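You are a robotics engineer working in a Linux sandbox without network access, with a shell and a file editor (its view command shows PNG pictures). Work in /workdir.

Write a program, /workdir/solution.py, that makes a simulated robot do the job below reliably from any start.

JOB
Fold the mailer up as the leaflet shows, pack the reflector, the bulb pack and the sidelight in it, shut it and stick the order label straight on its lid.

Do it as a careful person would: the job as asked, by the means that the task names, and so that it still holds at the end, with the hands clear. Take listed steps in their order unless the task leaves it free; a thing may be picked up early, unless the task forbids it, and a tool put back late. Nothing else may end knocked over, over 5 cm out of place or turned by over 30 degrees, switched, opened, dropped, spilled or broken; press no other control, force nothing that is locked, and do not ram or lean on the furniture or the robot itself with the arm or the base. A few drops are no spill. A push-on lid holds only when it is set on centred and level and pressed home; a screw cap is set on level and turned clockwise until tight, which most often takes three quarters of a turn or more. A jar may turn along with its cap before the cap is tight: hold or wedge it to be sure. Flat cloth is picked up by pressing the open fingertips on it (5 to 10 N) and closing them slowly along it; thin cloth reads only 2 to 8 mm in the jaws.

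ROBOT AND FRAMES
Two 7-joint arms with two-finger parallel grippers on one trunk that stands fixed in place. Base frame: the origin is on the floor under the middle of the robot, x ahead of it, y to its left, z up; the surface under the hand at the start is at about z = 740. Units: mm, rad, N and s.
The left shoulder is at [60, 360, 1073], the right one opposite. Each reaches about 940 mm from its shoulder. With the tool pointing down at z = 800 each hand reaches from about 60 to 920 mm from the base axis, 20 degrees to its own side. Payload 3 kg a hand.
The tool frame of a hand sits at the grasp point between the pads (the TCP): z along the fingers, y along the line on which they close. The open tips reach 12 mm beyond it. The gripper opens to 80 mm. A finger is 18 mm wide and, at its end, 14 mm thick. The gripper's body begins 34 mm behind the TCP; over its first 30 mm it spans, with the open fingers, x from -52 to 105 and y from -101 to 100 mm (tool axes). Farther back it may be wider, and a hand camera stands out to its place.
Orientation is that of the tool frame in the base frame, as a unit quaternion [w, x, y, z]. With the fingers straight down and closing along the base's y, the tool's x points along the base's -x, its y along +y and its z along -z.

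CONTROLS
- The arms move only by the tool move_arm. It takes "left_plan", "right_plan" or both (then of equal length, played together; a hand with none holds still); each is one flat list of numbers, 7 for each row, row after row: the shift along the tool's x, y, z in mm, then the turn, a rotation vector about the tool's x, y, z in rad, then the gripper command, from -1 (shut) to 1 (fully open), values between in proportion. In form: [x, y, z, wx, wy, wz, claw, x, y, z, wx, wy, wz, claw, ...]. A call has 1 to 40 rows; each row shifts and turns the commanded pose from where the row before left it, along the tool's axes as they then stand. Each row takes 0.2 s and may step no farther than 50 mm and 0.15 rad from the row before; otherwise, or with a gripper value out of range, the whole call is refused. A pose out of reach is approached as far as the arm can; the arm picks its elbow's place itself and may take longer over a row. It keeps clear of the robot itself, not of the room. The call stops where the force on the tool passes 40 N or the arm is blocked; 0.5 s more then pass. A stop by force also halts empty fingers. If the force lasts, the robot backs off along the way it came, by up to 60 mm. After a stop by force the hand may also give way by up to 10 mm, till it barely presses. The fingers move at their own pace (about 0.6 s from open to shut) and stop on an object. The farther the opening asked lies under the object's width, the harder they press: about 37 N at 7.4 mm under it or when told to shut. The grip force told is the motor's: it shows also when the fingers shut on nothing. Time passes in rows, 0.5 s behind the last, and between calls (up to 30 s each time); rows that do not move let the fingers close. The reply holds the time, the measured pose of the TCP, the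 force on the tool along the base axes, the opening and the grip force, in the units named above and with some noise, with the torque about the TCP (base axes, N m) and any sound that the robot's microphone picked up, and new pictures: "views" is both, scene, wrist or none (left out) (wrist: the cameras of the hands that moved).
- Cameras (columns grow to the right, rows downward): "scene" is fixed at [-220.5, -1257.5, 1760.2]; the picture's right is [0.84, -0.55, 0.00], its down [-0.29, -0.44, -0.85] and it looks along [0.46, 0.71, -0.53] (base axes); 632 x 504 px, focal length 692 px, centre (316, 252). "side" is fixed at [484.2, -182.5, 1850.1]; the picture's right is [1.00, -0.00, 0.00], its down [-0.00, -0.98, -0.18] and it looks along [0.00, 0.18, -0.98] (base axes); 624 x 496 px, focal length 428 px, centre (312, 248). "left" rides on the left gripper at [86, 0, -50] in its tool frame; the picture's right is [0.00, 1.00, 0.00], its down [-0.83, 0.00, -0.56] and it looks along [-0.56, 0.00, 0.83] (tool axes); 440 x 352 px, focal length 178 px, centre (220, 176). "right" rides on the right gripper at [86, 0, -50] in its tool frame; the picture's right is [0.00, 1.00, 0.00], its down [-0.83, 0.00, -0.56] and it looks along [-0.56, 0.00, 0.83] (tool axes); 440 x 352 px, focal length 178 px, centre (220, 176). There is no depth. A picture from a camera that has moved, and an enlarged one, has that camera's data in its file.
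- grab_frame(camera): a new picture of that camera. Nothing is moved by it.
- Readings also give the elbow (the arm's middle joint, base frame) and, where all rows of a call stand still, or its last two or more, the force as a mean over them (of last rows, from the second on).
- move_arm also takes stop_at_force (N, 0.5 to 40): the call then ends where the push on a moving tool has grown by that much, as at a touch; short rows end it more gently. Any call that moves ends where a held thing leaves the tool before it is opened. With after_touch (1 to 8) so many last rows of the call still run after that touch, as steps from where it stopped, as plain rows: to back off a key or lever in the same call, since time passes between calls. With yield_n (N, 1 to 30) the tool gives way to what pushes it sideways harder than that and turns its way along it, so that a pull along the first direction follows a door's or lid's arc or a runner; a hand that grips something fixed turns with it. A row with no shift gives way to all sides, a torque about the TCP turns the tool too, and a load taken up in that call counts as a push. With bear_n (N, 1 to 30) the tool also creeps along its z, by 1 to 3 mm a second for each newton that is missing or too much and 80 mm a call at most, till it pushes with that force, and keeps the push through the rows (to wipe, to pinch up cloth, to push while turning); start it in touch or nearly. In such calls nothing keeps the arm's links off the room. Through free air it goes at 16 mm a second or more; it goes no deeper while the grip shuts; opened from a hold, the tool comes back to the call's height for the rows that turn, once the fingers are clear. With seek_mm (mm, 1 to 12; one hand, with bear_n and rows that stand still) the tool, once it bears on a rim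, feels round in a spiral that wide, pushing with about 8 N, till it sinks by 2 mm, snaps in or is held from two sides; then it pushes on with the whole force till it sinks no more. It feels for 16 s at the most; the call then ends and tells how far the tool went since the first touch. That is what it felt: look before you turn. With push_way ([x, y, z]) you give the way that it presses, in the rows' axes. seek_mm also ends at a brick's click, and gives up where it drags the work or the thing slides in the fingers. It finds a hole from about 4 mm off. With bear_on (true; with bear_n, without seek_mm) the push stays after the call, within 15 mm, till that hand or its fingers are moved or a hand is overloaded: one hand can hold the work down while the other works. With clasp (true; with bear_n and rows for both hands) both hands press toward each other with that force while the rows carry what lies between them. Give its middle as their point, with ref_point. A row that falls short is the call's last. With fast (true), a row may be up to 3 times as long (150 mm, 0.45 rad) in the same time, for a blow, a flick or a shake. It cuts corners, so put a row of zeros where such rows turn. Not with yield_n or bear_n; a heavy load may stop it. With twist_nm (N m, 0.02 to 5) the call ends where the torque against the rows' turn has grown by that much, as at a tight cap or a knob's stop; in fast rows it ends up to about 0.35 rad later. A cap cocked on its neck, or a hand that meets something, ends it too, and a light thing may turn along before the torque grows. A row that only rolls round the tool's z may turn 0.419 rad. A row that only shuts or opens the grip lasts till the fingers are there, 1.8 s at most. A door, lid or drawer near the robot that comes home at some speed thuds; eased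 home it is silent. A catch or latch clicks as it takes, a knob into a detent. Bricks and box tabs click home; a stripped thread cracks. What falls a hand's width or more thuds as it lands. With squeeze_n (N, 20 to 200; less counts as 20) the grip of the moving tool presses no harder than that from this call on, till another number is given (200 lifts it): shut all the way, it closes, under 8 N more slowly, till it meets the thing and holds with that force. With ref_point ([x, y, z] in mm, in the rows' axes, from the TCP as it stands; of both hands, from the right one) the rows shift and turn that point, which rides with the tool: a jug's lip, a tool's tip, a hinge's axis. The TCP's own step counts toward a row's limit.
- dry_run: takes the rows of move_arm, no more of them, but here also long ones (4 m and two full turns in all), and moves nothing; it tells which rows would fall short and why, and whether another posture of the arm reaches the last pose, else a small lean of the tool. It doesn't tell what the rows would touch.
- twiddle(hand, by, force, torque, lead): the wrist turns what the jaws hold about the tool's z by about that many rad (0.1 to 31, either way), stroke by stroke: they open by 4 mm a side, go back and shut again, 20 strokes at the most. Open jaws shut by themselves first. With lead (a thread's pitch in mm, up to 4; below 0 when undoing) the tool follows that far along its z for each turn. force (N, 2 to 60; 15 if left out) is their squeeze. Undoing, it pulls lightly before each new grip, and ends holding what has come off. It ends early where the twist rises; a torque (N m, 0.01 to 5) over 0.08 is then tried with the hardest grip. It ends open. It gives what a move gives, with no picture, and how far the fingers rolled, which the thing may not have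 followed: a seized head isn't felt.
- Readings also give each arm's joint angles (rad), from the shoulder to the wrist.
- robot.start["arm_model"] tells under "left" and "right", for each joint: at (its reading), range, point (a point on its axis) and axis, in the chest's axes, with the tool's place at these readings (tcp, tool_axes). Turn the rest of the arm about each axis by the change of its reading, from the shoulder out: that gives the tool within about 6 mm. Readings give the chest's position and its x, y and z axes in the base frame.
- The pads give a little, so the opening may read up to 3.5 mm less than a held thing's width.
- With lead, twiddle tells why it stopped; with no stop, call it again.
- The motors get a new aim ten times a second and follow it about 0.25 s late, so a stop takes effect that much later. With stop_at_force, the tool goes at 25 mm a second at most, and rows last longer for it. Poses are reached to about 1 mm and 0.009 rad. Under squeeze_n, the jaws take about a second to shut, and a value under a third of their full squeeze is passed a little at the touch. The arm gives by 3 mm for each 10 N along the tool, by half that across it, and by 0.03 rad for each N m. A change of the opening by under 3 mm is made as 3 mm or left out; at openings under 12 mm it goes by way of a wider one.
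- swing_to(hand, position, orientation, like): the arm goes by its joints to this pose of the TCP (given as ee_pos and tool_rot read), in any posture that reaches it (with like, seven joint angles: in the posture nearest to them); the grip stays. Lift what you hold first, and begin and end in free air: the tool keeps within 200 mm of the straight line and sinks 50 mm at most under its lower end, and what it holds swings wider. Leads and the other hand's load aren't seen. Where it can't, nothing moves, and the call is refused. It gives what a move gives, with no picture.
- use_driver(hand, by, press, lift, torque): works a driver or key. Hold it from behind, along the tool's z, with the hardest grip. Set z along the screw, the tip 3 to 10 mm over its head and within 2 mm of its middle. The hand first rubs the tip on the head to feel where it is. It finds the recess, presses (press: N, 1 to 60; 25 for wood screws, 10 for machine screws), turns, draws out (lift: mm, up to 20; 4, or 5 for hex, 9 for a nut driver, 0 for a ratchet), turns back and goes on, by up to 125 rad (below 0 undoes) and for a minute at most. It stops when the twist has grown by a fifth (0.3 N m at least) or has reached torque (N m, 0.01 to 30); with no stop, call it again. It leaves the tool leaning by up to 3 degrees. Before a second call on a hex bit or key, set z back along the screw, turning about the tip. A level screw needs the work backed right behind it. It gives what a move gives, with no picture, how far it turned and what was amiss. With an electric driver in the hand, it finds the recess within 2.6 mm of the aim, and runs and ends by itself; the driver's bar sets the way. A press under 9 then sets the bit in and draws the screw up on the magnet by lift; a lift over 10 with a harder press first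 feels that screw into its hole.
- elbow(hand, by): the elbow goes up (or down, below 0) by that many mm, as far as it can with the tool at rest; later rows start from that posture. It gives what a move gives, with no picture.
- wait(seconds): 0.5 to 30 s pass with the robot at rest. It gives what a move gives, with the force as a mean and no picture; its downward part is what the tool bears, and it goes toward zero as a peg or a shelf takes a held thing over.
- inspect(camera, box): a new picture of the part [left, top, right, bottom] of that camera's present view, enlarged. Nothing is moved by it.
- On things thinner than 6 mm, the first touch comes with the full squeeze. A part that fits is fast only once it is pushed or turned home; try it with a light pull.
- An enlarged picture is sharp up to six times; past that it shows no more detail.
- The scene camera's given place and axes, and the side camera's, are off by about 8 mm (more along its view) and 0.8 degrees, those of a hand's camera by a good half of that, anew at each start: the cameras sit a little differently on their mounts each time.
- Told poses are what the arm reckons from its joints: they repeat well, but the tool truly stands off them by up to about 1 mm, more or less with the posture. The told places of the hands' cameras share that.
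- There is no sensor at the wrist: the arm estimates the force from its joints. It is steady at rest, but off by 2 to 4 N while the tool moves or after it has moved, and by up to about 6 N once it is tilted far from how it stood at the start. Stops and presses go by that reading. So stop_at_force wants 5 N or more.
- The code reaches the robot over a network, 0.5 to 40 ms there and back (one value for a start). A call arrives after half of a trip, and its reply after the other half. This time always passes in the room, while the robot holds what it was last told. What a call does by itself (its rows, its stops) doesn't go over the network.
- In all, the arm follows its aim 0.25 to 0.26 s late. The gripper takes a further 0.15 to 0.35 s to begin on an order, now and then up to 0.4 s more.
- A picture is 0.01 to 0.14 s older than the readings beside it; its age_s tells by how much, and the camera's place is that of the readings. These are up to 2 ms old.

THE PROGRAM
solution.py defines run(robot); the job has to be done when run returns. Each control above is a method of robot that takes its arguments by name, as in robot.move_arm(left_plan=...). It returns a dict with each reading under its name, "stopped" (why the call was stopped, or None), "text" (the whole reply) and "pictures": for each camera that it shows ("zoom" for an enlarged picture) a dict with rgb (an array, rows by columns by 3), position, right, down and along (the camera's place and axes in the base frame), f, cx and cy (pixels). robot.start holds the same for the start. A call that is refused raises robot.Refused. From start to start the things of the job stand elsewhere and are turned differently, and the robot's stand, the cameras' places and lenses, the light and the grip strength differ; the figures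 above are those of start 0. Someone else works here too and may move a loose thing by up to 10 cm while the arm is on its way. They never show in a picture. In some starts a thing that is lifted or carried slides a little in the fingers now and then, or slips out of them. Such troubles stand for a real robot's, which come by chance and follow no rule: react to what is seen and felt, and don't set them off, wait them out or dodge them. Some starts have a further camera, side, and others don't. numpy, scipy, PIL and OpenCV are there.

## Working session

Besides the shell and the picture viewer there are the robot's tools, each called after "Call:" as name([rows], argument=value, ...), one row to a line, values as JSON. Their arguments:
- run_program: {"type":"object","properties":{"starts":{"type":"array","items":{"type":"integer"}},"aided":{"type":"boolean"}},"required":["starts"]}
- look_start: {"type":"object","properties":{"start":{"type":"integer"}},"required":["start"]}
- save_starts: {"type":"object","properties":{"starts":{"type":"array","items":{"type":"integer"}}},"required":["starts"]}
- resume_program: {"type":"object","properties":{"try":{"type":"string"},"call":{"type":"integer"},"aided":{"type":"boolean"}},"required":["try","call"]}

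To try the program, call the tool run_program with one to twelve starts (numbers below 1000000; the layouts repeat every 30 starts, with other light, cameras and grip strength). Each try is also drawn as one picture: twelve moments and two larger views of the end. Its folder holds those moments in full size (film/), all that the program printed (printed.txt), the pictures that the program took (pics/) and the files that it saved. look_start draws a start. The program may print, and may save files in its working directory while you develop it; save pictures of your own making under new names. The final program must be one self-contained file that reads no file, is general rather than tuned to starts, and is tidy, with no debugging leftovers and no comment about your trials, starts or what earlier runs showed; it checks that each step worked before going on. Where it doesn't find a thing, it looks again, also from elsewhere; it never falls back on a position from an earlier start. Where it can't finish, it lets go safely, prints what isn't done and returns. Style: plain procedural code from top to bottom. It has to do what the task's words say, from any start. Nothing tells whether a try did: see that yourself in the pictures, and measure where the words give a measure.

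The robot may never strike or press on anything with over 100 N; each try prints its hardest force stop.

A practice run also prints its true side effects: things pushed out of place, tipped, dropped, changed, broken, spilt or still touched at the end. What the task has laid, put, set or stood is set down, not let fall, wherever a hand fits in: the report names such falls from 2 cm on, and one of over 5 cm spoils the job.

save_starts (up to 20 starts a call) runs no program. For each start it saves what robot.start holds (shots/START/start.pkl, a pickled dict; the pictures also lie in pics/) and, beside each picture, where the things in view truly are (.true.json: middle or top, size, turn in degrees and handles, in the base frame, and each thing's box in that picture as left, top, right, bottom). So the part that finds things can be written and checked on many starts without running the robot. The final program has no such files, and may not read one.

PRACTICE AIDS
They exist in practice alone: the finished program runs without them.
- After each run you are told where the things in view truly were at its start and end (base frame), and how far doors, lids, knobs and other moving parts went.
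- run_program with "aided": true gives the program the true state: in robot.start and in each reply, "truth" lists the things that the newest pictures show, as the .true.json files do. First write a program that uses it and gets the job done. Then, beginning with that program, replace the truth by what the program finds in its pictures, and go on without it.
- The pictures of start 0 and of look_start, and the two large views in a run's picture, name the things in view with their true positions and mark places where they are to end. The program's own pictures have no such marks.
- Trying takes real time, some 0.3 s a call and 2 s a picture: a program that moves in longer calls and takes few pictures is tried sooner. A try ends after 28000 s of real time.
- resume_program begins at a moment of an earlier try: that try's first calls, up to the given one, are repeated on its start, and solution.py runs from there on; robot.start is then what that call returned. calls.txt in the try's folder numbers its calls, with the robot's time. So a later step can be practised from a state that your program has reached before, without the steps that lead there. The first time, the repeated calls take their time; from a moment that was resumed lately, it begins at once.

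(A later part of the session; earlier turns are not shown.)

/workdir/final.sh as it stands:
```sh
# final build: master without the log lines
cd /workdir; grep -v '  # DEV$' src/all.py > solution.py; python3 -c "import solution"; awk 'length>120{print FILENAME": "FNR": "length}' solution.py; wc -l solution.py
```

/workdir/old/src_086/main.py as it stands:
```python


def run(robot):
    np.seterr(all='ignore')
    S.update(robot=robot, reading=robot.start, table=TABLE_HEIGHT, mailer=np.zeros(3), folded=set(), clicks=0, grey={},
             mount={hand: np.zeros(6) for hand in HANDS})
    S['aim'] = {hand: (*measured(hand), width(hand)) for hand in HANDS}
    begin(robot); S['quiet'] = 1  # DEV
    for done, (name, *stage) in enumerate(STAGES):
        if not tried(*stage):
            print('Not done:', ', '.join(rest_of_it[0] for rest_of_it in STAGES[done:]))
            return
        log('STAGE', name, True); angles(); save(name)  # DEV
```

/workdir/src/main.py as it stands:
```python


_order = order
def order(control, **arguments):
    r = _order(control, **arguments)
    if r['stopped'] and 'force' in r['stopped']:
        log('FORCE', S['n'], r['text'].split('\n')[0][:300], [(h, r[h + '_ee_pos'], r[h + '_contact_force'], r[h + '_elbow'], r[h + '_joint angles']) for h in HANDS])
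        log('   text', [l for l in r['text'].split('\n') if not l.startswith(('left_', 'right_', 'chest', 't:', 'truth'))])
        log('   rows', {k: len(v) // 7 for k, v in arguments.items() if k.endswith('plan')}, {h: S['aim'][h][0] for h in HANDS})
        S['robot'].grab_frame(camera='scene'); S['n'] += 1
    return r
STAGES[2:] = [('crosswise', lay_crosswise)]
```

Call:
run_program(starts=[73,77,79,81,57], aided=true)

```text
start 73: the program ran to its end; ended at 214 s after 121 calls; force stops 0; side effects: none; picture: runs/104_start73/film.png
truly, at the start (base frame, mm): mailer middle [638.0, -58.0, 741.0], turned -180.0 degrees; reflector middle [595.0, 225.0, 748.0], turned 28.0 degrees; mailer inside top [638.0, -62.0, 743.0], turned -180.0 degrees; bulb pack middle [730.0, 257.0, 748.0], turned -164.0 degrees; sidelight middle [542.0, 378.0, 748.0], turned 48.0 degrees; order label middle [521.0, -472.0, 816.0], turned -78.0 degrees; mailer lid middle [638.0, -222.0, 741.0], turned to -0.0 degrees (shut 90.0, open 0.0); mailer back wall middle [638.0, -141.0, 741.0], turned to -0.0 degrees (shut 90.0, open 0.0); mailer right lid wing middle [538.0, -222.0, 741.0], turned to 0.0 degrees (shut 90.0, open 0.0); mailer right back ear middle [531.0, -140.0, 741.0], turned to 0.0 degrees (shut 90.0, open 0.0); mailer tuck flap middle [638.0, -300.0, 741.0], turned to -0.0 degrees (shut 90.0, open 0.0); mailer left lid wing middle [738.0, -222.0, 741.0], turned to 0.0 degrees (shut 90.0, open 0.0); mailer right outer wall middle [518.0, -58.0, 741.0], turned to -0.0 degrees (shut 90.0, open 0.0); mailer left back ear middle [746.0, -139.0, 741.0], turned to 0.0 degrees (shut 90.0, open 0.0); mailer right wall top middle [483.0, -58.0, 741.0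], turned to -0.0 degrees (shut 90.0, open 0.0); mailer right inner wall middle [449.0, -58.0, 741.0], turned to -0.0 degrees (shut 90.0, open 0.0)
truly, at the end (base frame, mm): mailer middle [613.0, -80.0, 742.0], turned 0.0 degrees; reflector middle [685.0, 375.0, 748.0], turned -1.0 degrees; mailer inside top [613.0, -76.0, 743.0], turned 0.0 degrees; bulb pack middle [730.0, 257.0, 748.0], turned -164.0 degrees; sidelight middle [535.0, 405.0, 748.0], turned -1.0 degrees; order label middle [521.0, -472.0, 816.0], turned -78.0 degrees; label feeder middle [574.0, -461.0, 777.0], turned -78.0 degrees; mailer tuck flap middle [613.0, 162.0, 742.0], turned to -0.0 degrees (shut 90.0, open 0.0); mailer left lid wing middle [513.0, 85.0, 742.0], turned to 0.1 degrees (shut 90.0, open 0.0); mailer lid middle [613.0, 84.0, 742.0], turned to 0.2 degrees (shut 90.0, open 0.0); mailer left front ear middle [505.0, -161.0, 742.0], turned to 0.1 degrees (shut 90.0, open 0.0); mailer left back ear middle [505.0, 2.0, 742.0], turned to 1.3 degrees (shut 90.0, open 0.0); mailer front wall middle [613.0, -163.0, 742.0], turned to -0.0 degrees (shut 90.0, open 0.0); mailer right lid wing middle [713.0, 84.0, 742.0], turned to 0.1 degrees (shut 90.0, open 0.0); mailer back wall middle [613.0, 3.0, 741.0], turned to 0.0 degrees (shut 90.0, open 0.0); mailer left outer wall middle [493.0, -80.0, 742.0], turned to 0.2 degrees (shut 90.0, open 0.0)
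truly, parts that move: mailer lid turns from 90 (shut) to 0 (open) degrees: -0 at the start, -0 to 0.4 on the way, 0.2 at the end; mailer back wall turns from 90 (shut) to 0 (open) degrees: -0 at the start, -0 to 0.1 on the way, 0 at the end; mailer right lid wing turns from 90 (shut) to 0 (open) degrees: 0 at the start, 0 to 0.1 on the way, 0.1 at the end; mailer right back ear turns from 90 (shut) to 0 (open) degrees: 0 at the start, 0 to 1 on the way, 1 at the end; mailer tuck flap turns from 90 (shut) to 0 (open) degrees: -0 at the start, -0.1 to 0.1 on the way, -0 at the end; mailer left lid wing turns from 90 (shut) to 0 (open) degrees: 0 at the start, 0 to 0.1 on the way, 0.1 at the end; mailer right outer wall turns from 90 (shut) to 0 (open) degrees: -0 at the start, -0 to 0.1 on the way, 0.1 at the end; mailer left back ear turns from 90 (shut) to 0 (open) degrees: 0 at the start, 0 to 1.4 on the way, 1.3 at the end
Done: finding the things
Done: making room
Done: crosswise

start 77: the program ran to its end; ended at 149 s after 95 calls; force stops 0; side effects: none; picture: runs/104_start77/film.png
truly, at the start (base frame, mm): mailer middle [355.0, 33.0, 741.0], turned -78.0 degrees; reflector middle [494.0, 385.0, 748.0], turned -25.0 degrees; mailer inside top [359.0, 34.0, 743.0], turned -78.0 degrees; bulb pack middle [648.0, 320.0, 748.0], turned 54.0 degrees; sidelight middle [544.0, 220.0, 748.0], turned -54.0 degrees; order label middle [474.0, -350.0, 816.0], turned -71.0 degrees; mailer right lid wing middle [537.0, -31.0, 741.0], turned to 0.0 degrees (shut 90.0, open 0.0); mailer right back ear middle [457.0, -55.0, 741.0], turned to 0.0 degrees (shut 90.0, open 0.0); mailer right wall top middle [387.0, -119.0, 741.0], turned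 to -0.0 degrees (shut 90.0, open 0.0); mailer right inner wall middle [394.0, -152.0, 741.0], turned to -0.0 degrees (shut 90.0, open 0.0); mailer right outer wall middle [380.0, -85.0, 741.0], turned to -0.0 degrees (shut 90.0, open 0.0); mailer lid middle [516.0, 67.0, 741.0], turned to -0.0 degrees (shut 90.0, open 0.0); mailer back wall middle [436.0, 50.0, 741.0], turned to -0.0 degrees (shut 90.0, open 0.0); label feeder middle [525.0, -332.0, 777.0], turned -71.0 degrees; mailer tuck flap middle [592.0, 83.0, 741.0], turned to -0.0 degrees (shut 90.0, open 0.0); mailer right front ear middle [298.0, -89.0, 741.0], turned to -0.0 degrees (shut 90.0, open 0.0)
truly, at the end (base frame, mm): mailer middle [461.0, 37.0, 742.0], turned 0.0 degrees; reflector middle [579.0, 406.0, 748.0], turned 0.0 degrees; mailer inside top [461.0, 41.0, 743.0], turned 0.0 degrees; bulb pack middle [697.0, 391.0, 748.0], turned 0.0 degrees; sidelight middle [547.0, 510.0, 748.0], turned -2.0 degrees; order label middle [474.0, -350.0, 816.0], turned -71.0 degrees; label feeder middle [525.0, -332.0, 777.0], turned -71.0 degrees; mailer tuck flap middle [462.0, 280.0, 742.0], turned to -0.0 degrees (shut 90.0, open 0.0); mailer lid middle [462.0, 202.0, 742.0], turned to 0.3 degrees (shut 90.0, open 0.0); mailer right lid wing middle [562.0, 202.0, 742.0], turned to 0.0 degrees (shut 90.0, open 0.0); mailer left lid wing middle [362.0, 202.0, 742.0], turned to 0.1 degrees (shut 90.0, open 0.0); mailer front wall middle [461.0, -45.0, 742.0], turned to -0.0 degrees (shut 90.0, open 0.0); mailer back wall middle [462.0, 121.0, 741.0], turned to 0.0 degrees (shut 90.0, open 0.0); mailer right front ear middle [569.0, -44.0, 742.0], turned to 0.0 degrees (shut 90.0, open 0.0); mailer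 right back ear middle [569.0, 119.0, 742.0], turned to 1.1 degrees (shut 90.0, open 0.0); mailer left front ear middle [354.0, -44.0, 742.0], turned to 0.1 degrees (shut 90.0, open 0.0)
truly, parts that move: mailer right lid wing turns from 90 (shut) to 0 (open) degrees: 0 at the start, 0 to 0 on the way, 0 at the end; mailer right back ear turns from 90 (shut) to 0 (open) degrees: 0 at the start, 0 to 1.2 on the way, 1.1 at the end; mailer right wall top turns from 90 (shut) to 0 (open) degrees: -0 at the start, -0 to -0 on the way, -0 at the end; mailer right inner wall turns from 90 (shut) to 0 (open) degrees: -0 at the start, -0 to -0 on the way, 0 at the end; mailer right outer wall turns from 90 (shut) to 0 (open) degrees: -0 at the start, -0 to 0.1 on the way, 0.1 at the end; mailer lid turns from 90 (shut) to 0 (open) degrees: -0 at the start, -0 to 0.3 on the way, 0.3 at the end; mailer back wall turns from 90 (shut) to 0 (open) degrees: -0 at the start, -0 to -0 on the way, 0 at the end; mailer tuck flap turns from 90 (shut) to 0 (open) degrees: -0 at the start, -0 to -0 on the way, -0 at the end
Done: finding the things
Done: making room
Done: crosswise

start 79: the program ran to its end; ended at 208 s after 111 calls; force stops 0; side effects: none; picture: runs/104_start79/film.png
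truly, at the start (base frame, mm): mailer middle [407.0, -74.0, 741.0], turned -70.0 degrees; reflector middle [372.0, 265.0, 748.0], turned -122.0 degrees; mailer inside top [411.0, -73.0, 743.0], turned -70.0 degrees; bulb pack middle [559.0, 163.0, 748.0], turned 118.0 degrees; sidelight middle [461.0, 371.0, 748.0], turned 71.0 degrees; order label middle [567.0, -335.0, 816.0], turned -122.0 degrees; mailer right lid wing middle [596.0, -112.0, 741.0], turned to 0.0 degrees (shut 90.0, open 0.0); mailer right back ear middle [520.0, -147.0, 741.0], turned to 0.0 degrees (shut 90.0, open 0.0); label feeder middle [613.0, -363.0, 777.0], turned -122.0 degrees; leaflet middle [847.0, 11.0, 873.0], turned -88.0 degrees; mailer lid middle [562.0, -18.0, 741.0], turned to -0.0 degrees (shut 90.0, open 0.0); mailer tuck flap middle [635.0, 8.0, 741.0], turned to -0.0 degrees (shut 90.0, open 0.0); mailer right wall top middle [460.0, -220.0, 741.0], turned to -0.0 degrees (shut 90.0, open 0.0); mailer right inner wall middle [471.0, -252.0, 741.0], turned to -0.0 degrees (shut 90.0, open 0.0); mailer right outer wall middle [448.0, -187.0, 741.0], turned to -0.0 degrees (shut 90.0, open 0.0); mailer back wall middle [485.0, -46.0, 741.0], turned to -0.0 degrees (shut 90.0, open 0.0)
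truly, at the end (base frame, mm): mailer middle [499.0, 23.0, 742.0], turned 0.0 degrees; reflector middle [621.0, 390.0, 748.0], turned -180.0 degrees; mailer inside top [499.0, 27.0, 743.0], turned 0.0 degrees; bulb pack middle [744.0, 361.0, 748.0], turned -180.0 degrees; sidelight middle [397.0, 464.0, 748.0], turned 179.0 degrees; order label middle [567.0, -335.0, 816.0], turned -122.0 degrees; label feeder middle [613.0, -363.0, 777.0], turned -122.0 degrees; mailer tuck flap middle [499.0, 265.0, 742.0], turned to -0.0 degrees (shut 90.0, open 0.0); mailer lid middle [499.0, 187.0, 742.0], turned to 0.2 degrees (shut 90.0, open 0.0); mailer left lid wing middle [399.0, 187.0, 742.0], turned to 0.2 degrees (shut 90.0, open 0.0); mailer right lid wing middle [599.0, 187.0, 742.0], turned to 0.1 degrees (shut 90.0, open 0.0); mailer back wall middle [499.0, 106.0, 741.0], turned to 0.0 degrees (shut 90.0, open 0.0); mailer front wall middle [499.0, -60.0, 742.0], turned to -0.0 degrees (shut 90.0, open 0.0); mailer left back ear middle [392.0, 104.0, 742.0], turned to 0.3 degrees (shut 90.0, open 0.0); mailer left front ear middle [391.0, -59.0, 742.0], turned to 0.1 degrees (shut 90.0, open 0.0); mailer right back ear middle [607.0, 104.0, 742.0], turned to 0.2 degrees (shut 90.0, open 0.0)
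truly, parts that move: mailer right lid wing turns from 90 (shut) to 0 (open) degrees: 0 at the start, 0 to 0.1 on the way, 0.1 at the end; mailer right back ear turns from 90 (shut) to 0 (open) degrees: 0 at the start, 0 to 0.2 on the way, 0.2 at the end; mailer lid turns from 90 (shut) to 0 (open) degrees: -0 at the start, -0 to 0.2 on the way, 0.2 at the end; mailer tuck flap turns from 90 (shut) to 0 (open) degrees: -0 at the start, -0 to -0 on the way, -0 at the end; mailer right wall top turns from 90 (shut) to 0 (open) degrees: -0 at the start, -0 to -0 on the way, -0 at the end; mailer right inner wall turns from 90 (shut) to 0 (open) degrees: -0 at the start, -0 to -0 on the way, -0 at the end; mailer right outer wall turns from 90 (shut) to 0 (open) degrees: -0 at the start, -0 to 0.2 on the way, 0.2 at the end; mailer back wall turns from 90 (shut) to 0 (open) degrees: -0 at the start, -0 to -0 on the way, 0 at the end
Done: finding the things
Done: making room
Done: crosswise

start 81: the program ran to its end; ended at 162 s after 102 calls; force stops 0; side effects: none; picture: runs/104_start81/film.png
truly, at the start (base frame, mm): mailer middle [462.0, -85.0, 741.0], turned -63.0 degrees; reflector middle [483.0, 263.0, 748.0], turned -73.0 degrees; mailer inside top [465.0, -83.0, 743.0], turned -63.0 degrees; bulb pack middle [727.0, 147.0, 748.0], turned 60.0 degrees; sidelight middle [587.0, 216.0, 748.0], turned 114.0 degrees; order label middle [463.0, -370.0, 816.0], turned -118.0 degrees; mailer left lid wing middle [564.0, 78.0, 741.0], turned to 0.0 degrees (shut 90.0, open 0.0); mailer left back ear middle [486.0, 48.0, 741.0], turned to 0.0 degrees (shut 90.0, open 0.0); label feeder middle [511.0, -396.0, 777.0], turned -118.0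 degrees; mailer left inner wall middle [377.0, 84.0, 741.0], turned to -0.0 degrees (shut 90.0, open 0.0); mailer left wall top middle [392.0, 54.0, 741.0], turned to -0.0 degrees (shut 90.0, open 0.0); mailer right inner wall middle [546.0, -253.0, 741.0], turned to -0.0 degrees (shut 90.0, open 0.0); mailer left outer wall middle [408.0, 23.0, 741.0], turned to -0.0 degrees (shut 90.0, open 0.0); mailer right wall top middle [531.0, -223.0, 741.0], turned to -0.0 degrees (shut 90.0, open 0.0); mailer lid middle [609.0, -11.0, 741.0], turned to -0.0 degrees (shut 90.0, open 0.0); mailer tuck flap middle [678.0, 24.0, 741.0], turned to -0.0 degrees (shut 90.0, open 0.0)
truly, at the end (base frame, mm): mailer middle [566.0, -11.0, 742.0], turned 0.0 degrees; reflector middle [547.0, 465.0, 748.0], turned 0.0 degrees; mailer inside top [566.0, -7.0, 743.0], turned 0.0 degrees; bulb pack middle [787.0, 314.0, 748.0], turned 0.0 degrees; sidelight middle [683.0, 345.0, 748.0], turned 179.0 degrees; order label middle [463.0, -370.0, 816.0], turned -118.0 degrees; label feeder middle [511.0, -396.0, 777.0], turned -118.0 degrees; mailer tuck flap middle [567.0, 232.0, 742.0], turned to -0.0 degrees (shut 90.0, open 0.0); mailer left lid wing middle [467.0, 154.0, 742.0], turned to 0.1 degrees (shut 90.0, open 0.0); mailer lid middle [567.0, 154.0, 742.0], turned to 0.3 degrees (shut 90.0, open 0.0); mailer right lid wing middle [667.0, 153.0, 742.0], turned to 0.0 degrees (shut 90.0, open 0.0); mailer left front ear middle [458.0, -92.0, 742.0], turned to 0.1 degrees (shut 90.0, open 0.0); mailer left back ear middle [459.0, 71.0, 742.0], turned to 1.1 degrees (shut 90.0, open 0.0); mailer front wall middle [566.0, -93.0, 742.0], turned to -0.1 degrees (shut 90.0, open 0.0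); mailer back wall middle [566.0, 73.0, 741.0], turned to 0.1 degrees (shut 90.0, open 0.0); mailer right front ear middle [673.0, -93.0, 742.0], turned to 0.1 degrees (shut 90.0, open 0.0)
truly, parts that move: mailer left lid wing turns from 90 (shut) to 0 (open) degrees: 0 at the start, 0 to 0.1 on the way, 0.1 at the end; mailer left back ear turns from 90 (shut) to 0 (open) degrees: 0 at the start, 0 to 1.2 on the way, 1.1 at the end; mailer left inner wall turns from 90 (shut) to 0 (open) degrees: -0 at the start, -0 to -0 on the way, -0 at the end; mailer left wall top turns from 90 (shut) to 0 (open) degrees: -0 at the start, -0 to -0 on the way, -0 at the end; mailer right inner wall turns from 90 (shut) to 0 (open) degrees: -0 at the start, -0 to -0 on the way, -0 at the end; mailer left outer wall turns from 90 (shut) to 0 (open) degrees: -0 at the start, -0 to 0.2 on the way, 0.1 at the end; mailer right wall top turns from 90 (shut) to 0 (open) degrees: -0 at the start, -0 to -0 on the way, -0 at the end; mailer lid turns from 90 (shut) to 0 (open) degrees: -0 at the start, -0 to 0.4 on the way, 0.3 at the end
Done: finding the things
Done: making room
Done: crosswise

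start 57: the program ran to its end; ended at 288 s after 154 calls; force stops 0; side effects: none; picture: runs/104_start57/film.png
truly, at the start (base frame, mm): mailer middle [452.0, -124.0, 741.0], turned -152.0 degrees; reflector middle [573.0, 165.0, 748.0], turned -122.0 degrees; mailer inside top [454.0, -128.0, 743.0], turned -152.0 degrees; bulb pack middle [344.0, 132.0, 748.0], turned 115.0 degrees; sidelight middle [468.0, 105.0, 748.0], turned 59.0 degrees; order label middle [593.0, -534.0, 816.0], turned -91.0 degrees; mailer right lid wing middle [439.0, -316.0, 741.0], turned to 0.0 degrees (shut 90.0, open 0.0); mailer lid middle [528.0, -270.0, 741.0], turned to -0.0 degrees (shut 90.0, open 0.0); mailer tuck flap middle [564.0, -339.0, 741.0], turned to -0.0 degrees (shut 90.0, open 0.0); mailer back wall middle [491.0, -198.0, 741.0], turned to -0.0 degrees (shut 90.0, open 0.0); mailer right back ear middle [394.0, -246.0, 741.0], turned to 0.0 degrees (shut 90.0, open 0.0); mailer left front ear middle [510.0, -2.0, 741.0], turned to -0.0 degrees (shut 90.0, open 0.0); mailer left lid wing middle [617.0, -224.0, 741.0], turned to 0.0 degrees (shut 90.0, open 0.0); mailer left back ear middle [585.0, -147.0, 741.0], turned to 0.0 degrees (shut 90.0, open 0.0); mailer right outer wall middle [346.0, -180.0, 741.0], turned to -0.0 degrees (shut 90.0, open 0.0); mailer left wall top middle [589.0, -53.0, 741.0], turned to -0.0 degrees (shut 90.0, open 0.0)
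truly, at the end (base frame, mm): mailer middle [513.0, -79.0, 742.0], turned 0.0 degrees; reflector middle [628.0, 271.0, 748.0], turned -180.0 degrees; mailer inside top [513.0, -75.0, 743.0], turned 0.0 degrees; bulb pack middle [391.0, 270.0, 748.0], turned 180.0 degrees; sidelight middle [418.0, 391.0, 748.0], turned -1.0 degrees; order label middle [593.0, -534.0, 816.0], turned -91.0 degrees; mailer tuck flap middle [514.0, 163.0, 742.0], turned to -0.0 degrees (shut 90.0, open 0.0); label feeder middle [647.0, -535.0, 777.0], turned -91.0 degrees; mailer lid middle [513.0, 85.0, 742.0], turned to 0.3 degrees (shut 90.0, open 0.0); mailer left lid wing middle [413.0, 85.0, 742.0], turned to 0.1 degrees (shut 90.0, open 0.0); mailer right lid wing middle [613.0, 84.0, 742.0], turned to 0.1 degrees (shut 90.0, open 0.0); mailer front wall middle [512.0, -162.0, 742.0], turned to -0.0 degrees (shut 90.0, open 0.0); mailer back wall middle [513.0, 4.0, 741.0], turned to 0.1 degrees (shut 90.0, open 0.0); mailer left back ear middle [405.0, 3.0, 742.0], turned to 1.3 degrees (shut 90.0, open 0.0); mailer left front ear middle [405.0, -161.0, 742.0], turned to 0.1 degrees (shut 90.0, open 0.0); mailer right front ear middle [620.0, -161.0, 742.0], turned to 0.0 degrees (shut 90.0, open 0.0)
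truly, parts that move: mailer right lid wing turns from 90 (shut) to 0 (open) degrees: 0 at the start, 0 to 0.1 on the way, 0.1 at the end; mailer lid turns from 90 (shut) to 0 (open) degrees: -0 at the start, -0 to 0.3 on the way, 0.3 at the end; mailer tuck flap turns from 90 (shut) to 0 (open) degrees: -0 at the start, -0 to -0 on the way, -0 at the end; mailer back wall turns from 90 (shut) to 0 (open) degrees: -0 at the start, -0 to 0.1 on the way, 0.1 at the end; mailer right back ear turns from 90 (shut) to 0 (open) degrees: 0 at the start, 0 to 1.7 on the way, 0.5 at the end; mailer left front ear turns from 90 (shut) to 0 (open) degrees: -0 at the start, -0 to 0.1 on the way, 0.1 at the end; mailer left lid wing turns from 90 (shut) to 0 (open) degrees: 0 at the start, 0 to 0.1 on the way, 0.1 at the end; mailer left back ear turns from 90 (shut) to 0 (open) degrees: 0 at the start, 0 to 1.4 on the way, 1.3 at the end
Done: finding the things
Done: making room
Done: crosswise
```

```bash
cd /workdir && : > src/main.py && sh final.sh && sed -n '/^# -* packing\|^def pack\|^def is_by_mailer/,$p' solution.py | head -420
```

```text
1500 solution.py
# ----------------------------------------------------------------------------------------------------------- packing

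# Where the fingertips let go of each thing (X, Y, Z), and how the hand leans there to clear the side walls.
BERTHS = {'reflector': (-44.5, 2.5, 18.5, 17), 'bulb pack': (38, 4, 18, -12), 'sidelight': (-6, 4, 24, 0)}


def put_in(name):
    """Carries the thing low to the mailer, over its wall and down into it; sets it down again if it has slid."""
    def at(x, y, z, lean=0.0, opening=0):
        return on_mailer((x, y - 8, z), rot_x(7) @ rot_y(lean) @ attitude(270), opening)

    x, y, z, lean = BERTHS[name]
    beside = at(-270, -15, 26)
    travel('left', beside, 38)
    if sits_well('left', name):
        travel('left', at(x, -18, 88, lean), 100)
        opening = width('left') + 8
        way_down = [at(x, y, 82, lean), at(x, y, z + 22, lean)]
        if sits_well('left', name) and worked(move, 'left', way_down, step=20, jolts=0):
            lower('left', at(x, y, z, lean))
            let_go = [shifted(S['aim']['left'], (0, 0, 0), opening)] * 3
            move('left', let_go + [at(x, y, 80, lean, opening), at(x, -25, 92, lean, opening)], step=20)
            travel('left', at(-270, -25, 92, 0, 80), 104)
            S['goods'][name] = vec(*placed((x, y), S['mailer']), 0)
            S['goods'][name] = search_good('left', name)
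            return
        travel('left', beside, 115)
    set_down('left', name, vec(*placed((-270, -15), S['mailer']), 0))


def is_by_mailer(name):
    """Would the hand that takes the thing come down on the mailer's walls or wings?"""
    p, R, _ = over_good('left', S['goods'][name], 0, 80)
    return off_box((HAND_SHAPE @ R.T + p)[:, :2], S['mailer'], (266, 136), (0, 12)) < 0


def free_from_mailer(name):
    """Slides the mailer away from the thing, puts the thing aside and slides the mailer back."""
    beside = S['goods'][name][1] - S['mailer'][1]
    drag_mailer('left', S['mailer'] + (0, np.clip(beside - 260 * np.sign(beside), -170, 170), 0))
    look_at_mailer()
    put_aside(name)
    bring_to(S['facing'])


def pack(name):
    """Takes the thing and puts it in, till it is seen in the box."""
    for _ in range(8):
        if is_packed(name):
            return True
        if is_by_mailer(name):
            free_from_mailer(name)
        elif not has_finger_room(name):
            put_aside(name)
        elif take_good('left', name):
            look_at_mailer(['right'])
            put_in(name)
        rest('left')
    return is_packed(name)


# ---------------------------------------------------------------------------------------------------------- shutting

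SIDEWAYS = attitude(180, 77, 0)


def hold_box(hand):
    """Presses the fingertips on the top of the side wall."""
    touch = on_mailer((86, -10, BOX_HEIGHT), SIDEWAYS, 44, (-9, 0, 12), -SIDE[hand])
    travel(hand, shifted(touch, (0, 35 * SIDE[hand], 12)), 130)
    move(hand, [shifted(touch, (0, 0, 5))] * 2, step=12)
    free = force(hand)
    move(hand, [shifted(touch, (0, 0, -2.5))], step=2.5)
    press(hand, 12, free)


def let_go_box(hand):
    pose = S['aim'][hand]
    move(hand, [shifted(pose, (0, y * SIDE[hand], z)) for y, z in ((0, 5), (8, 10), (70, 30))], step=20)


def fold_wing(hand):
    """Sweeps one finger round the crease of the upright lid's wing, `r` from it; `a` is the wing's angle."""
    def at(a, r, opening):
        corner = (opening / 2 + 13.5 * (a < 90)) * np.sign(SIDEWAYS[:, 1] @ vec(0, -1, 0))
        point = (77.2 + r * cos(a) + 1.5 * sin(a), 54 - r * sin(a) + 1.5 * cos(a), 98)
        return on_mailer(point, SIDEWAYS, opening, (0, corner, 12), -SIDE[hand])

    to_square = along([(-25, 36, 40), (85, 36, 40)], 10)
    beyond = along([(95, 24, 40), (115, 30, 34), (135, 32, 26), (155, 32, 16.5)], 5)
    travel(hand, shifted(at(*to_square[0]), (0, 50 * SIDE[hand], 10)), 130)
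    move(hand, [at(*row) for row in to_square], step=20)
    move(hand, [at(*row) for row in beyond])
    order('wait', seconds=CREASING_TIME)
    way_back = [at(a, r, opening + 6) for a, r, opening in beyond[::-2]]
    move(hand, way_back + [backed(at(*beyond[0][:2], 46), 50)], step=15)


def wing(hand):
    hold_box(other(hand))
    fold_wing(hand)
    let_go_box(other(hand))
    look_at_mailer()
    return is_bare((100, 110, 120), (54,), (110, 130), -SIDE[hand])


def over_lid(hand, y, z, lean, opening, depth=12):
    """The hand astride lid and flap, with the point `depth` of its rear finger's face at (y, z)."""
    return on_mailer((12, y, z), rot_x(lean) @ attitude(0), opening, (0, -opening / 2, depth), -SIDE[hand])


def fold_flap(hand):
    """Presses the flap over with the palm, while the fingers keep it from slipping away."""
    travel(hand, over_lid(hand, 85, 240, 0, 80), 250)
    down = ((85, 222, 80), (72, 205, 80), (58, 180, 80), (54, 167, 80), (54, 167, 63))
    move(hand, [over_lid(hand, y, z, 0, opening, -34) for y, z, opening in down], step=8)
    tilt = [over_lid(hand, 53.5, 166.5, lean, 63, -34) for lean in range(6, 31, 6)]
    move(hand, tilt)
    order('wait', seconds=CREASING_TIME)
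    move(hand, tilt[::-1] + [over_lid(hand, 55, 170, 0, 80, -34)])


def shut_lid(hand):
    """Brings the lid down with the flap tucked in behind the front wall, and presses it home."""
    hinge, opening = vec(LONG_CREASE, 64.5), 44

    def tuck(lid, flap):
        """The front fingertip on the flap and the rear one just over the lid, at these angles of the two."""
        tip = placed((1, 30), (0, 99.7, flap))
        lean = max(0, lid - np.degrees(np.arccos((2 - tip[0]) / opening)))
        y, z = placed(tip, (*hinge, lid)) + opening * vec(cos(lean), sin(lean))
        return over_lid(hand, y, z, lean, opening)

    def push(lid, lean):
        """The rear fingertip on the lid."""
        return over_lid(hand, *placed((1, 60), (*hinge, lid)), lean, opening)

    move(hand, [shifted(S['aim'][hand], (0, 0, 62))] + [shifted(tuck(0, 70), (0, 0, 12))] * 2, step=20)
    for part in ([(0, 70), (10, 88), (34, 96)], [(34, 96), (50, 113)], [(50, 113), (58, 113), (66, 109)]):
        move(hand, [tuck(*row) for row in along(part, 2.5)])
    move(hand, [push(*row) for row in along([(67, 19), (72, 12), (78, 2), (87, -8)], 1.5)])
    for depth in (0, 1.5, 3):
        move(hand, [shifted(push(90, -8), (0, 0, -depth))], step=2)
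    move(hand, [shifted(push(90, -8), (0, 0, 60))], step=5)


def shut():
    hold_box('left')
    fold_flap('right')
    shut_lid('right')
    let_go_box('left')
    return is_folded('lid', (-76, 76), (-30, -10, 10), (85, 91))


# --------------------------------------------------------------------------------------------------------- the label

def label_grip(opening, shift=(0, 0, 0), lean=59.0):
    """The pinch on the near right corner of the label."""
    turn = rot_z(S['label'][2])
    R = turn @ attitude(270, lean, 0)
    return lifted(S['label'][:2], LABEL_HEIGHT) + turn @ (vec(22, -19, 0) + shift) - 12 * R[:, 2], R, opening


def look_at_label():
    """Measures the label on its feeder from close by, and looks around for it if it isn't there."""
    for _ in range(3):
        travel('right', label_grip(80, (0, 10, 85), 25), 200)
        order('wait', seconds=0.5)
        place, share = refine([snapshot('right')], 'label', LABEL_EDGES, S['label'], (14, 6, 3))
        if share > 0.6:
            return place
        place, quality = find_label(look_around(['right'])[:2])
        if quality < 0.5 or np.linalg.norm(place[:2] - S['label'][:2]) > 130:
            break
        S['label'] = place
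    raise Trouble('the label is not on its feeder')


def take_label():
    """Pinches the free edge of the label and peels it off its feeder."""
    S['label'] = look_at_label()
    move('right', [label_grip(30, (50, 0, 60), 45), label_grip(30, (35, 0, 4))], step=20)
    move('right', [label_grip(30)], step=8)
    move('right', [label_grip(0, (0, 0, z)) for z in (0, 0, 1, 2, 3, 3, 3)])
    move('right', [label_grip(0, (0, 0, 15)), label_grip(0, (0, 0, 60))], step=4)


def look_at_held_label(wanted):
    """The place of the label that hangs over the lid near `wanted`; it slopes down from the fingers."""
    edges = edges_of(LABEL * (cos(35), 1), (103, 103))
    edges[:, 4:] += edges[:, :1] * sin(35) / cos(35)
    for y in (-29, 0):
        views = look_from({'left': on_mailer((-35, y, 275), attitude(180), 80)})
        seen, share = refine(views, 'label', edges, wanted, (16, 8, 4, 2))
        if share > 0.3:
            return seen
    raise Trouble('the label is not in the fingers')


def stick_label():
    """Lays the label's free end on the lid and pins it there, lets go of the other end and presses it all down."""
    def held(x, z, opening=0):
        """The pinch over the lid, corrected for how the label hangs in it."""
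        p, R, _ = on_mailer((x, -19, BOX_HEIGHT + z), attitude(270, 59, 0), opening)
        turn = rot_z(wanted[2] - seen[2])
        return turn @ (p - vec(*seen[:2], 0)) + vec(*wanted[:2], 0), turn @ R, opening

    def on_lid(x, z, opening=12):
        return on_mailer((x, 0, BOX_HEIGHT + z), attitude(180, 25, 180), opening, (9, 0, 12))

    # Held by one corner, the label turns a little as it drops flat, so it is laid on turned the other way.
    seen = wanted = vec(*placed((12, -0.5), S['mailer']), S['mailer'][2] - 1.6)
    travel('right', held(31.5, 50), 140)
    seen = look_at_held_label(wanted)
    move('left', [on_mailer((-150, 0, 200), attitude(180, 25, 180), 12)])
    move('right', [held(31.5, 50), held(32, 35), held(35.5, 26), held(38, 19)], step=3)
    travel('left', on_lid(-9, 20), 100)
    move('left', [on_lid(-9, 4), on_lid(-9, -2)], step=4)
    move('right', [held(38, 19, 13)] * 4)
    move('right', [held(57, 22, 13), held(82, 34, 13)], step=4)
    withdraw('right', 150)
    for x in (-9, 10, 30, 50):
        move('left', [shifted(S['aim']['left'], (0, 0, 14))] + [on_lid(x, z, 22) for z in (12, 12, 3, -2)], step=10)
    withdraw('left', 150)


def label():
    take_label()
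    look_at_mailer(['left'], aside=False)
    stick_label()
    look_at_mailer()
    wanted = vec(*placed((20, 0), S['mailer']), S['mailer'][2])
    place, share = refine(S['views'], 'label', edges_of(LABEL, (64, 64)), wanted, (14, 6, 3))
    return bool(share > 0.3 and abs(place[2] - wanted[2]) < 6)


# ----------------------------------------------------------------------------------------------------------- the job

STAGES = [
    ('finding the things', survey),
    ('making room', make_room),
    ('the front wall', front_wall),
    ('the back wall', back_wall),
    ('the right ears', ears, 'right'),
    ('the left ears', ears, 'left'),
    ('the left side wall', side_wall, 'left'),
    ('the right side wall', side_wall, 'right'),
    ('packing the reflector', pack, 'reflector'),
    ('packing the bulb pack', pack, 'bulb pack'),
    ('packing the sidelight', pack, 'sidelight'),
    ('the left wing', wing, 'left'),
    ('the right wing', wing, 'right'),
    ('shutting the lid', shut),
    ('the label', label),
]


def get_clear():
    """Sets down what is carried, lets go, draws the hands out of the work and takes them aside."""
    for hand in sorted(HANDS, key=lambda hand: -S['aim'][hand][0][2]):
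        p, R, opening = S['aim'][hand]
        if opening == 0 and width(hand) > 25:
            worked(lower, hand, (vec(p[0], p[1], max(TABLE + 17, p[2] - 195)), R, 0))
        worked(grip, hand, max(opening, width(hand) + 15))
        if p[2] < TABLE + 240:
            worked(move, hand, [backed(S['aim'][hand], 60)], step=15)
        worked(withdraw, hand, 280)
    rest(*HANDS)


def tried(stage, *arguments):
    """Does a stage; where it fails, clears the hands, looks anew and does it again."""
    for _ in range(3):
        if worked(stage, *arguments):
            return True
        if not any(worked(get_clear) for _ in range(2)):
            break
        if stage is not survey and not worked(look_at_mailer):
            break
    return False


def run(robot):
    np.seterr(all='ignore')
    S.update({'robot': robot, 'reading': robot.start, 'clicks': 0, 'folded': set(), 'mailer': np.zeros(3),
              'left edge': 640, 'grey': {}, 'mount': {hand: np.zeros(6) for hand in HANDS}})
    S['aim'] = {hand: (*measured(hand), width(hand)) for hand in HANDS}
    for done, (name, *stage) in enumerate(STAGES):
        if not tried(*stage):
            print('Not done:', ', '.join(left_over[0] for left_over in STAGES[done:]))
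            return
        print('Done:', name)
```

Call:
run_program(starts=[75,76,82,83,84,85,87,88,89,90])

```text
start 75: the program ran to its end; ended at 896 s after 411 calls; force stops 0; side effects: none; picture: runs/105_start75/film.png
truly, at the start (base frame, mm): mailer middle [417.0, -90.0, 741.0], turned -76.0 degrees; reflector middle [481.0, 256.0, 748.0], turned -106.0 degrees; mailer inside top [421.0, -89.0, 743.0], turned -76.0 degrees; bulb pack middle [635.0, 122.0, 748.0], turned -137.0 degrees; sidelight middle [616.0, 266.0, 748.0], turned 54.0 degrees; order label middle [388.0, -410.0, 816.0], turned -114.0 degrees; mailer right inner wall middle [462.0, -273.0, 741.0], turned to -0.0 degrees (shut 90.0, open 0.0); mailer right wall top middle [454.0, -240.0, 741.0], turned to -0.0 degrees (shut 90.0, open 0.0); mailer right back ear middle [522.0, -175.0, 741.0], turned to 0.0 degrees (shut 90.0, open 0.0); mailer right outer wall middle [446.0, -206.0, 741.0], turned to -0.0 degrees (shut 90.0, open 0.0); label feeder middle [437.0, -432.0, 777.0], turned -114.0 degrees; mailer right lid wing middle [600.0, -148.0, 741.0], turned to 0.0 degrees (shut 90.0, open 0.0); mailer left lid wing middle [552.0, 47.0, 741.0], turned to 0.0 degrees (shut 90.0, open 0.0); mailer right front ear middle [363.0, -214.0, 741.0], turned to -0.0 degrees (shut 90.0, open 0.0); mailer back wall middle [497.0, -70.0, 741.0], turned to -0.0 degrees (shut 90.0, open 0.0); mailer left back ear middle [470.0, 34.0, 741.0], turned to 0.0 degrees (shut 90.0, open 0.0)
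truly, at the end (base frame, mm): mailer middle [497.0, 47.0, 741.0], turned -89.0 degrees; reflector middle [500.0, 93.0, 751.0], turned 1.0 degrees; mailer inside top [501.0, 47.0, 743.0], turned -89.0 degrees; bulb pack middle [507.0, 10.0, 751.0], turned -179.0 degrees; sidelight middle [505.0, 54.0, 751.0], turned -1.0 degrees; order label middle [498.0, 27.0, 804.0], turned -89.0 degrees; label feeder middle [437.0, -432.0, 777.0], turned -114.0 degrees; mailer right wall top middle [498.0, -39.0, 804.0], turned to 94.3 degrees (shut 90.0, open 0.0); mailer left wall top middle [496.0, 132.0, 804.0], turned to 94.7 degrees (shut 90.0, open 0.0); mailer right outer wall middle [498.0, -42.0, 773.0], turned to 89.6 degrees (shut 90.0, open 0.0); mailer left outer wall middle [495.0, 135.0, 773.0], turned to 89.6 degrees (shut 90.0, open 0.0); mailer right front ear middle [469.0, -39.0, 772.0], turned to 89.4 degrees (shut 90.0, open 0.0); mailer right lid wing middle [499.0, -30.0, 779.0], turned to 89.7 degrees (shut 90.0, open 0.0); mailer right inner wall middle [498.0, -35.0, 773.0], turned to 85.1 degrees (shut 90.0, open 0.0); mailer right back ear middle [526.0, -38.0, 771.0], turned to 89.5 degrees (shut 90.0, open 0.0); mailer left front ear middle [466.0, 131.0, 772.0], turned to 89.4 degrees (shut 90.0, open 0.0)
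truly, parts that move: mailer right inner wall turns from 90 (shut) to 0 (open) degrees: -0 at the start, -0 to 119.1 on the way, 85.1 at the end; mailer right wall top turns from 90 (shut) to 0 (open) degrees: -0 at the start, -0 to 98.5 on the way, 94.3 at the end; mailer right back ear turns from 90 (shut) to 0 (open) degrees: 0 at the start, -6.8 to 139.6 on the way, 89.5 at the end; mailer right outer wall turns from 90 (shut) to 0 (open) degrees: -0 at the start, -0 to 90.4 on the way, 89.6 at the end; mailer right lid wing turns from 90 (shut) to 0 (open) degrees: 0 at the start, -1.4 to 152.3 on the way, 89.7 at the end; mailer left lid wing turns from 90 (shut) to 0 (open) degrees: 0 at the start, 0 to 157.7 on the way, 91.9 at the end; mailer right front ear turns from 90 (shut) to 0 (open) degrees: -0 at the start, -23.4 to 156.1 on the way, 89.4 at the end; mailer back wall turns from 90 (shut) to 0 (open) degrees: -0 at the start, -0 to 139.5 on the way, 91.1 at the end
Done: finding the things
Done: making room
Done: the front wall
Done: the back wall
Done: the right ears
Done: the left ears
Done: the left side wall
Done: the right side wall
Done: packing the reflector
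Done: packing the bulb pack
Done: packing the sidelight
Done: the left wing
Done: the right wing
Done: shutting the lid
Done: the label

start 76: the program ran to its end; ended at 890 s after 409 calls; force stops 0; side effects: none; picture: runs/105_start76/film.png
truly, at the start (base frame, mm): mailer middle [399.0, -116.0, 741.0], turned -97.0 degrees; reflector middle [551.0, 97.0, 748.0], turned -25.0 degrees; mailer inside top [403.0, -117.0, 743.0], turned -97.0 degrees; bulb pack middle [510.0, 237.0, 748.0], turned 145.0 degrees; sidelight middle [395.0, 198.0, 748.0], turned 157.0 degrees; order label middle [369.0, -465.0, 816.0], turned -117.0 degrees; mailer left inner wall middle [422.0, 71.0, 741.0], turned to -0.0 degrees (shut 90.0, open 0.0); mailer left wall top middle [418.0, 37.0, 741.0], turned to -0.0 degrees (shut 90.0, open 0.0); mailer left back ear middle [493.0, -20.0, 741.0], turned to 0.0 degrees (shut 90.0, open 0.0); mailer left outer wall middle [414.0, 3.0, 741.0], turned to -0.0 degrees (shut 90.0, open 0.0); mailer right lid wing middle [550.0, -236.0, 741.0], turned to 0.0 degrees (shut 90.0, open 0.0); mailer right back ear middle [467.0, -233.0, 741.0], turned to 0.0 degrees (shut 90.0, open 0.0); mailer left lid wing middle [574.0, -37.0, 741.0], turned to 0.0 degrees (shut 90.0, open 0.0); mailer lid middle [562.0, -136.0, 741.0], turned to -0.0 degrees (shut 90.0, open 0.0); mailer right outer wall middle [384.0, -235.0, 741.0], turned to -0.0 degrees (shut 90.0, open 0.0); mailer back wall middle [481.0, -127.0, 741.0], turned to -0.0 degrees (shut 90.0, open 0.0)
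truly, at the end (base frame, mm): mailer middle [498.0, 13.0, 741.0], turned -89.0 degrees; reflector middle [501.0, 58.0, 751.0], turned 1.0 degrees; mailer inside top [502.0, 13.0, 743.0], turned -89.0 degrees; bulb pack middle [507.0, -23.0, 751.0], turned -178.0 degrees; sidelight middle [507.0, 21.0, 751.0], turned 180.0 degrees; order label middle [498.0, -7.0, 804.0], turned -91.0 degrees; label feeder middle [417.0, -489.0, 777.0], turned -117.0 degrees; mailer right wall top middle [500.0, -73.0, 804.0], turned to 94.4 degrees (shut 90.0, open 0.0); mailer left wall top middle [496.0, 98.0, 804.0], turned to 90.6 degrees (shut 90.0, open 0.0); mailer right outer wall middle [500.0, -76.0, 773.0], turned to 89.6 degrees (shut 90.0, open 0.0); mailer left outer wall middle [496.0, 101.0, 773.0], turned to 89.6 degrees (shut 90.0, open 0.0); mailer right lid wing middle [501.0, -65.0, 779.0], turned to 89.5 degrees (shut 90.0, open 0.0); mailer right inner wall middle [499.0, -69.0, 773.0], turned to 84.9 degrees (shut 90.0, open 0.0); mailer left lid wing middle [497.0, 89.0, 779.0], turned to 91.7 degrees (shut 90.0, open 0.0); mailer left front ear middle [466.0, 97.0, 772.0], turned to 89.5 degrees (shut 90.0, open 0.0); mailer left inner wall middle [496.0, 94.0, 774.0], turned to 88.7 degrees (shut 90.0, open 0.0)
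truly, parts that move: mailer left inner wall turns from 90 (shut) to 0 (open) degrees: -0 at the start, -0 to 110.2 on the way, 88.7 at the end; mailer left wall top turns from 90 (shut) to 0 (open) degrees: -0 at the start, -0.3 to 97.6 on the way, 90.6 at the end; mailer left back ear turns from 90 (shut) to 0 (open) degrees: 0 at the start, -7.2 to 138.3 on the way, 89.5 at the end; mailer left outer wall turns from 90 (shut) to 0 (open) degrees: -0 at the start, -0 to 90.5 on the way, 89.6 at the end; mailer right lid wing turns from 90 (shut) to 0 (open) degrees: 0 at the start, 0 to 152.4 on the way, 89.5 at the end; mailer right back ear turns from 90 (shut) to 0 (open) degrees: 0 at the start, -7.2 to 138.2 on the way, 89.5 at the end; mailer left lid wing turns from 90 (shut) to 0 (open) degrees: 0 at the start, -0.3 to 156.9 on the way, 91.7 at the end; mailer lid turns from 90 (shut) to 0 (open) degrees: -0 at the start, -2.8 to 91.5 on the way, 91.5 at the end
Done: finding the things
Done: making room
Done: the front wall
Done: the back wall
Done: the right ears
Done: the left ears
Done: the left side wall
Done: the right side wall
Done: packing the reflector
Done: packing the bulb pack
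Done: packing the sidelight
Done: the left wing
Done: the right wing
Done: shutting the lid
Done: the label

start 82: the program ran to its end; ended at 885 s after 410 calls; force stops 1, the hardest at 40 N; side effects: none; picture: runs/105_start82/film.png
truly, at the start (base frame, mm): mailer middle [473.0, -104.0, 741.0], turned -51.0 degrees; reflector middle [393.0, 165.0, 748.0], turned -33.0 degrees; mailer inside top [476.0, -102.0, 743.0], turned -51.0 degrees; bulb pack middle [510.0, 176.0, 748.0], turned 24.0 degrees; sidelight middle [457.0, 297.0, 748.0], turned -46.0 degrees; order label middle [441.0, -413.0, 816.0], turned -103.0 degrees; mailer right front ear middle [478.0, -239.0, 741.0], turned to -0.0 degrees (shut 90.0, open 0.0); label feeder middle [494.0, -425.0, 777.0], turned -103.0 degrees; mailer right wall top middle [571.0, -224.0, 741.0], turned to -0.0 degrees (shut 90.0, open 0.0); mailer right outer wall middle [549.0, -197.0, 741.0], turned to -0.0 degrees (shut 90.0, open 0.0); mailer right inner wall middle [593.0, -250.0, 741.0], turned to -0.0 degrees (shut 90.0, open 0.0); mailer front wall middle [409.0, -157.0, 741.0], turned to 0.0 degrees (shut 90.0, open 0.0); mailer right back ear middle [605.0, -136.0, 741.0], turned to 0.0 degrees (shut 90.0, open 0.0); mailer left lid wing middle [537.0, 77.0, 741.0], turned to 0.0 degrees (shut 90.0, open 0.0); mailer tuck flap middle [661.0, 49.0, 741.0], turned to -0.0 degrees (shut 90.0, open 0.0); mailer back wall middle [538.0, -52.0, 741.0], turned to -0.0 degrees (shut 90.0, open 0.0)
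truly, at the end (base frame, mm): mailer middle [499.0, 35.0, 741.0], turned -89.0 degrees; reflector middle [503.0, 80.0, 751.0], turned 1.0 degrees; mailer inside top [503.0, 35.0, 743.0], turned -89.0 degrees; bulb pack middle [506.0, -3.0, 751.0], turned 0.0 degrees; sidelight middle [506.0, 42.0, 751.0], turned -1.0 degrees; order label middle [501.0, 14.0, 804.0], turned -89.0 degrees; label feeder middle [494.0, -425.0, 777.0], turned -103.0 degrees; mailer left wall top middle [497.0, 121.0, 804.0], turned to 94.8 degrees (shut 90.0, open 0.0); mailer right wall top middle [500.0, -50.0, 805.0], turned to 88.1 degrees (shut 90.0, open 0.0); mailer left outer wall middle [497.0, 124.0, 773.0], turned to 89.6 degrees (shut 90.0, open 0.0); mailer right outer wall middle [501.0, -53.0, 773.0], turned to 89.6 degrees (shut 90.0, open 0.0); mailer left lid wing middle [499.0, 112.0, 779.0], turned to 91.0 degrees (shut 90.0, open 0.0); mailer left front ear middle [468.0, 120.0, 772.0], turned to 89.4 degrees (shut 90.0, open 0.0); mailer left inner wall middle [497.0, 117.0, 773.0], turned to 84.5 degrees (shut 90.0, open 0.0); mailer left back ear middle [526.0, 121.0, 771.0], turned to 89.5 degrees (shut 90.0, open 0.0); mailer right lid wing middle [502.0, -42.0, 779.0], turned to 89.0 degrees (shut 90.0, open 0.0)
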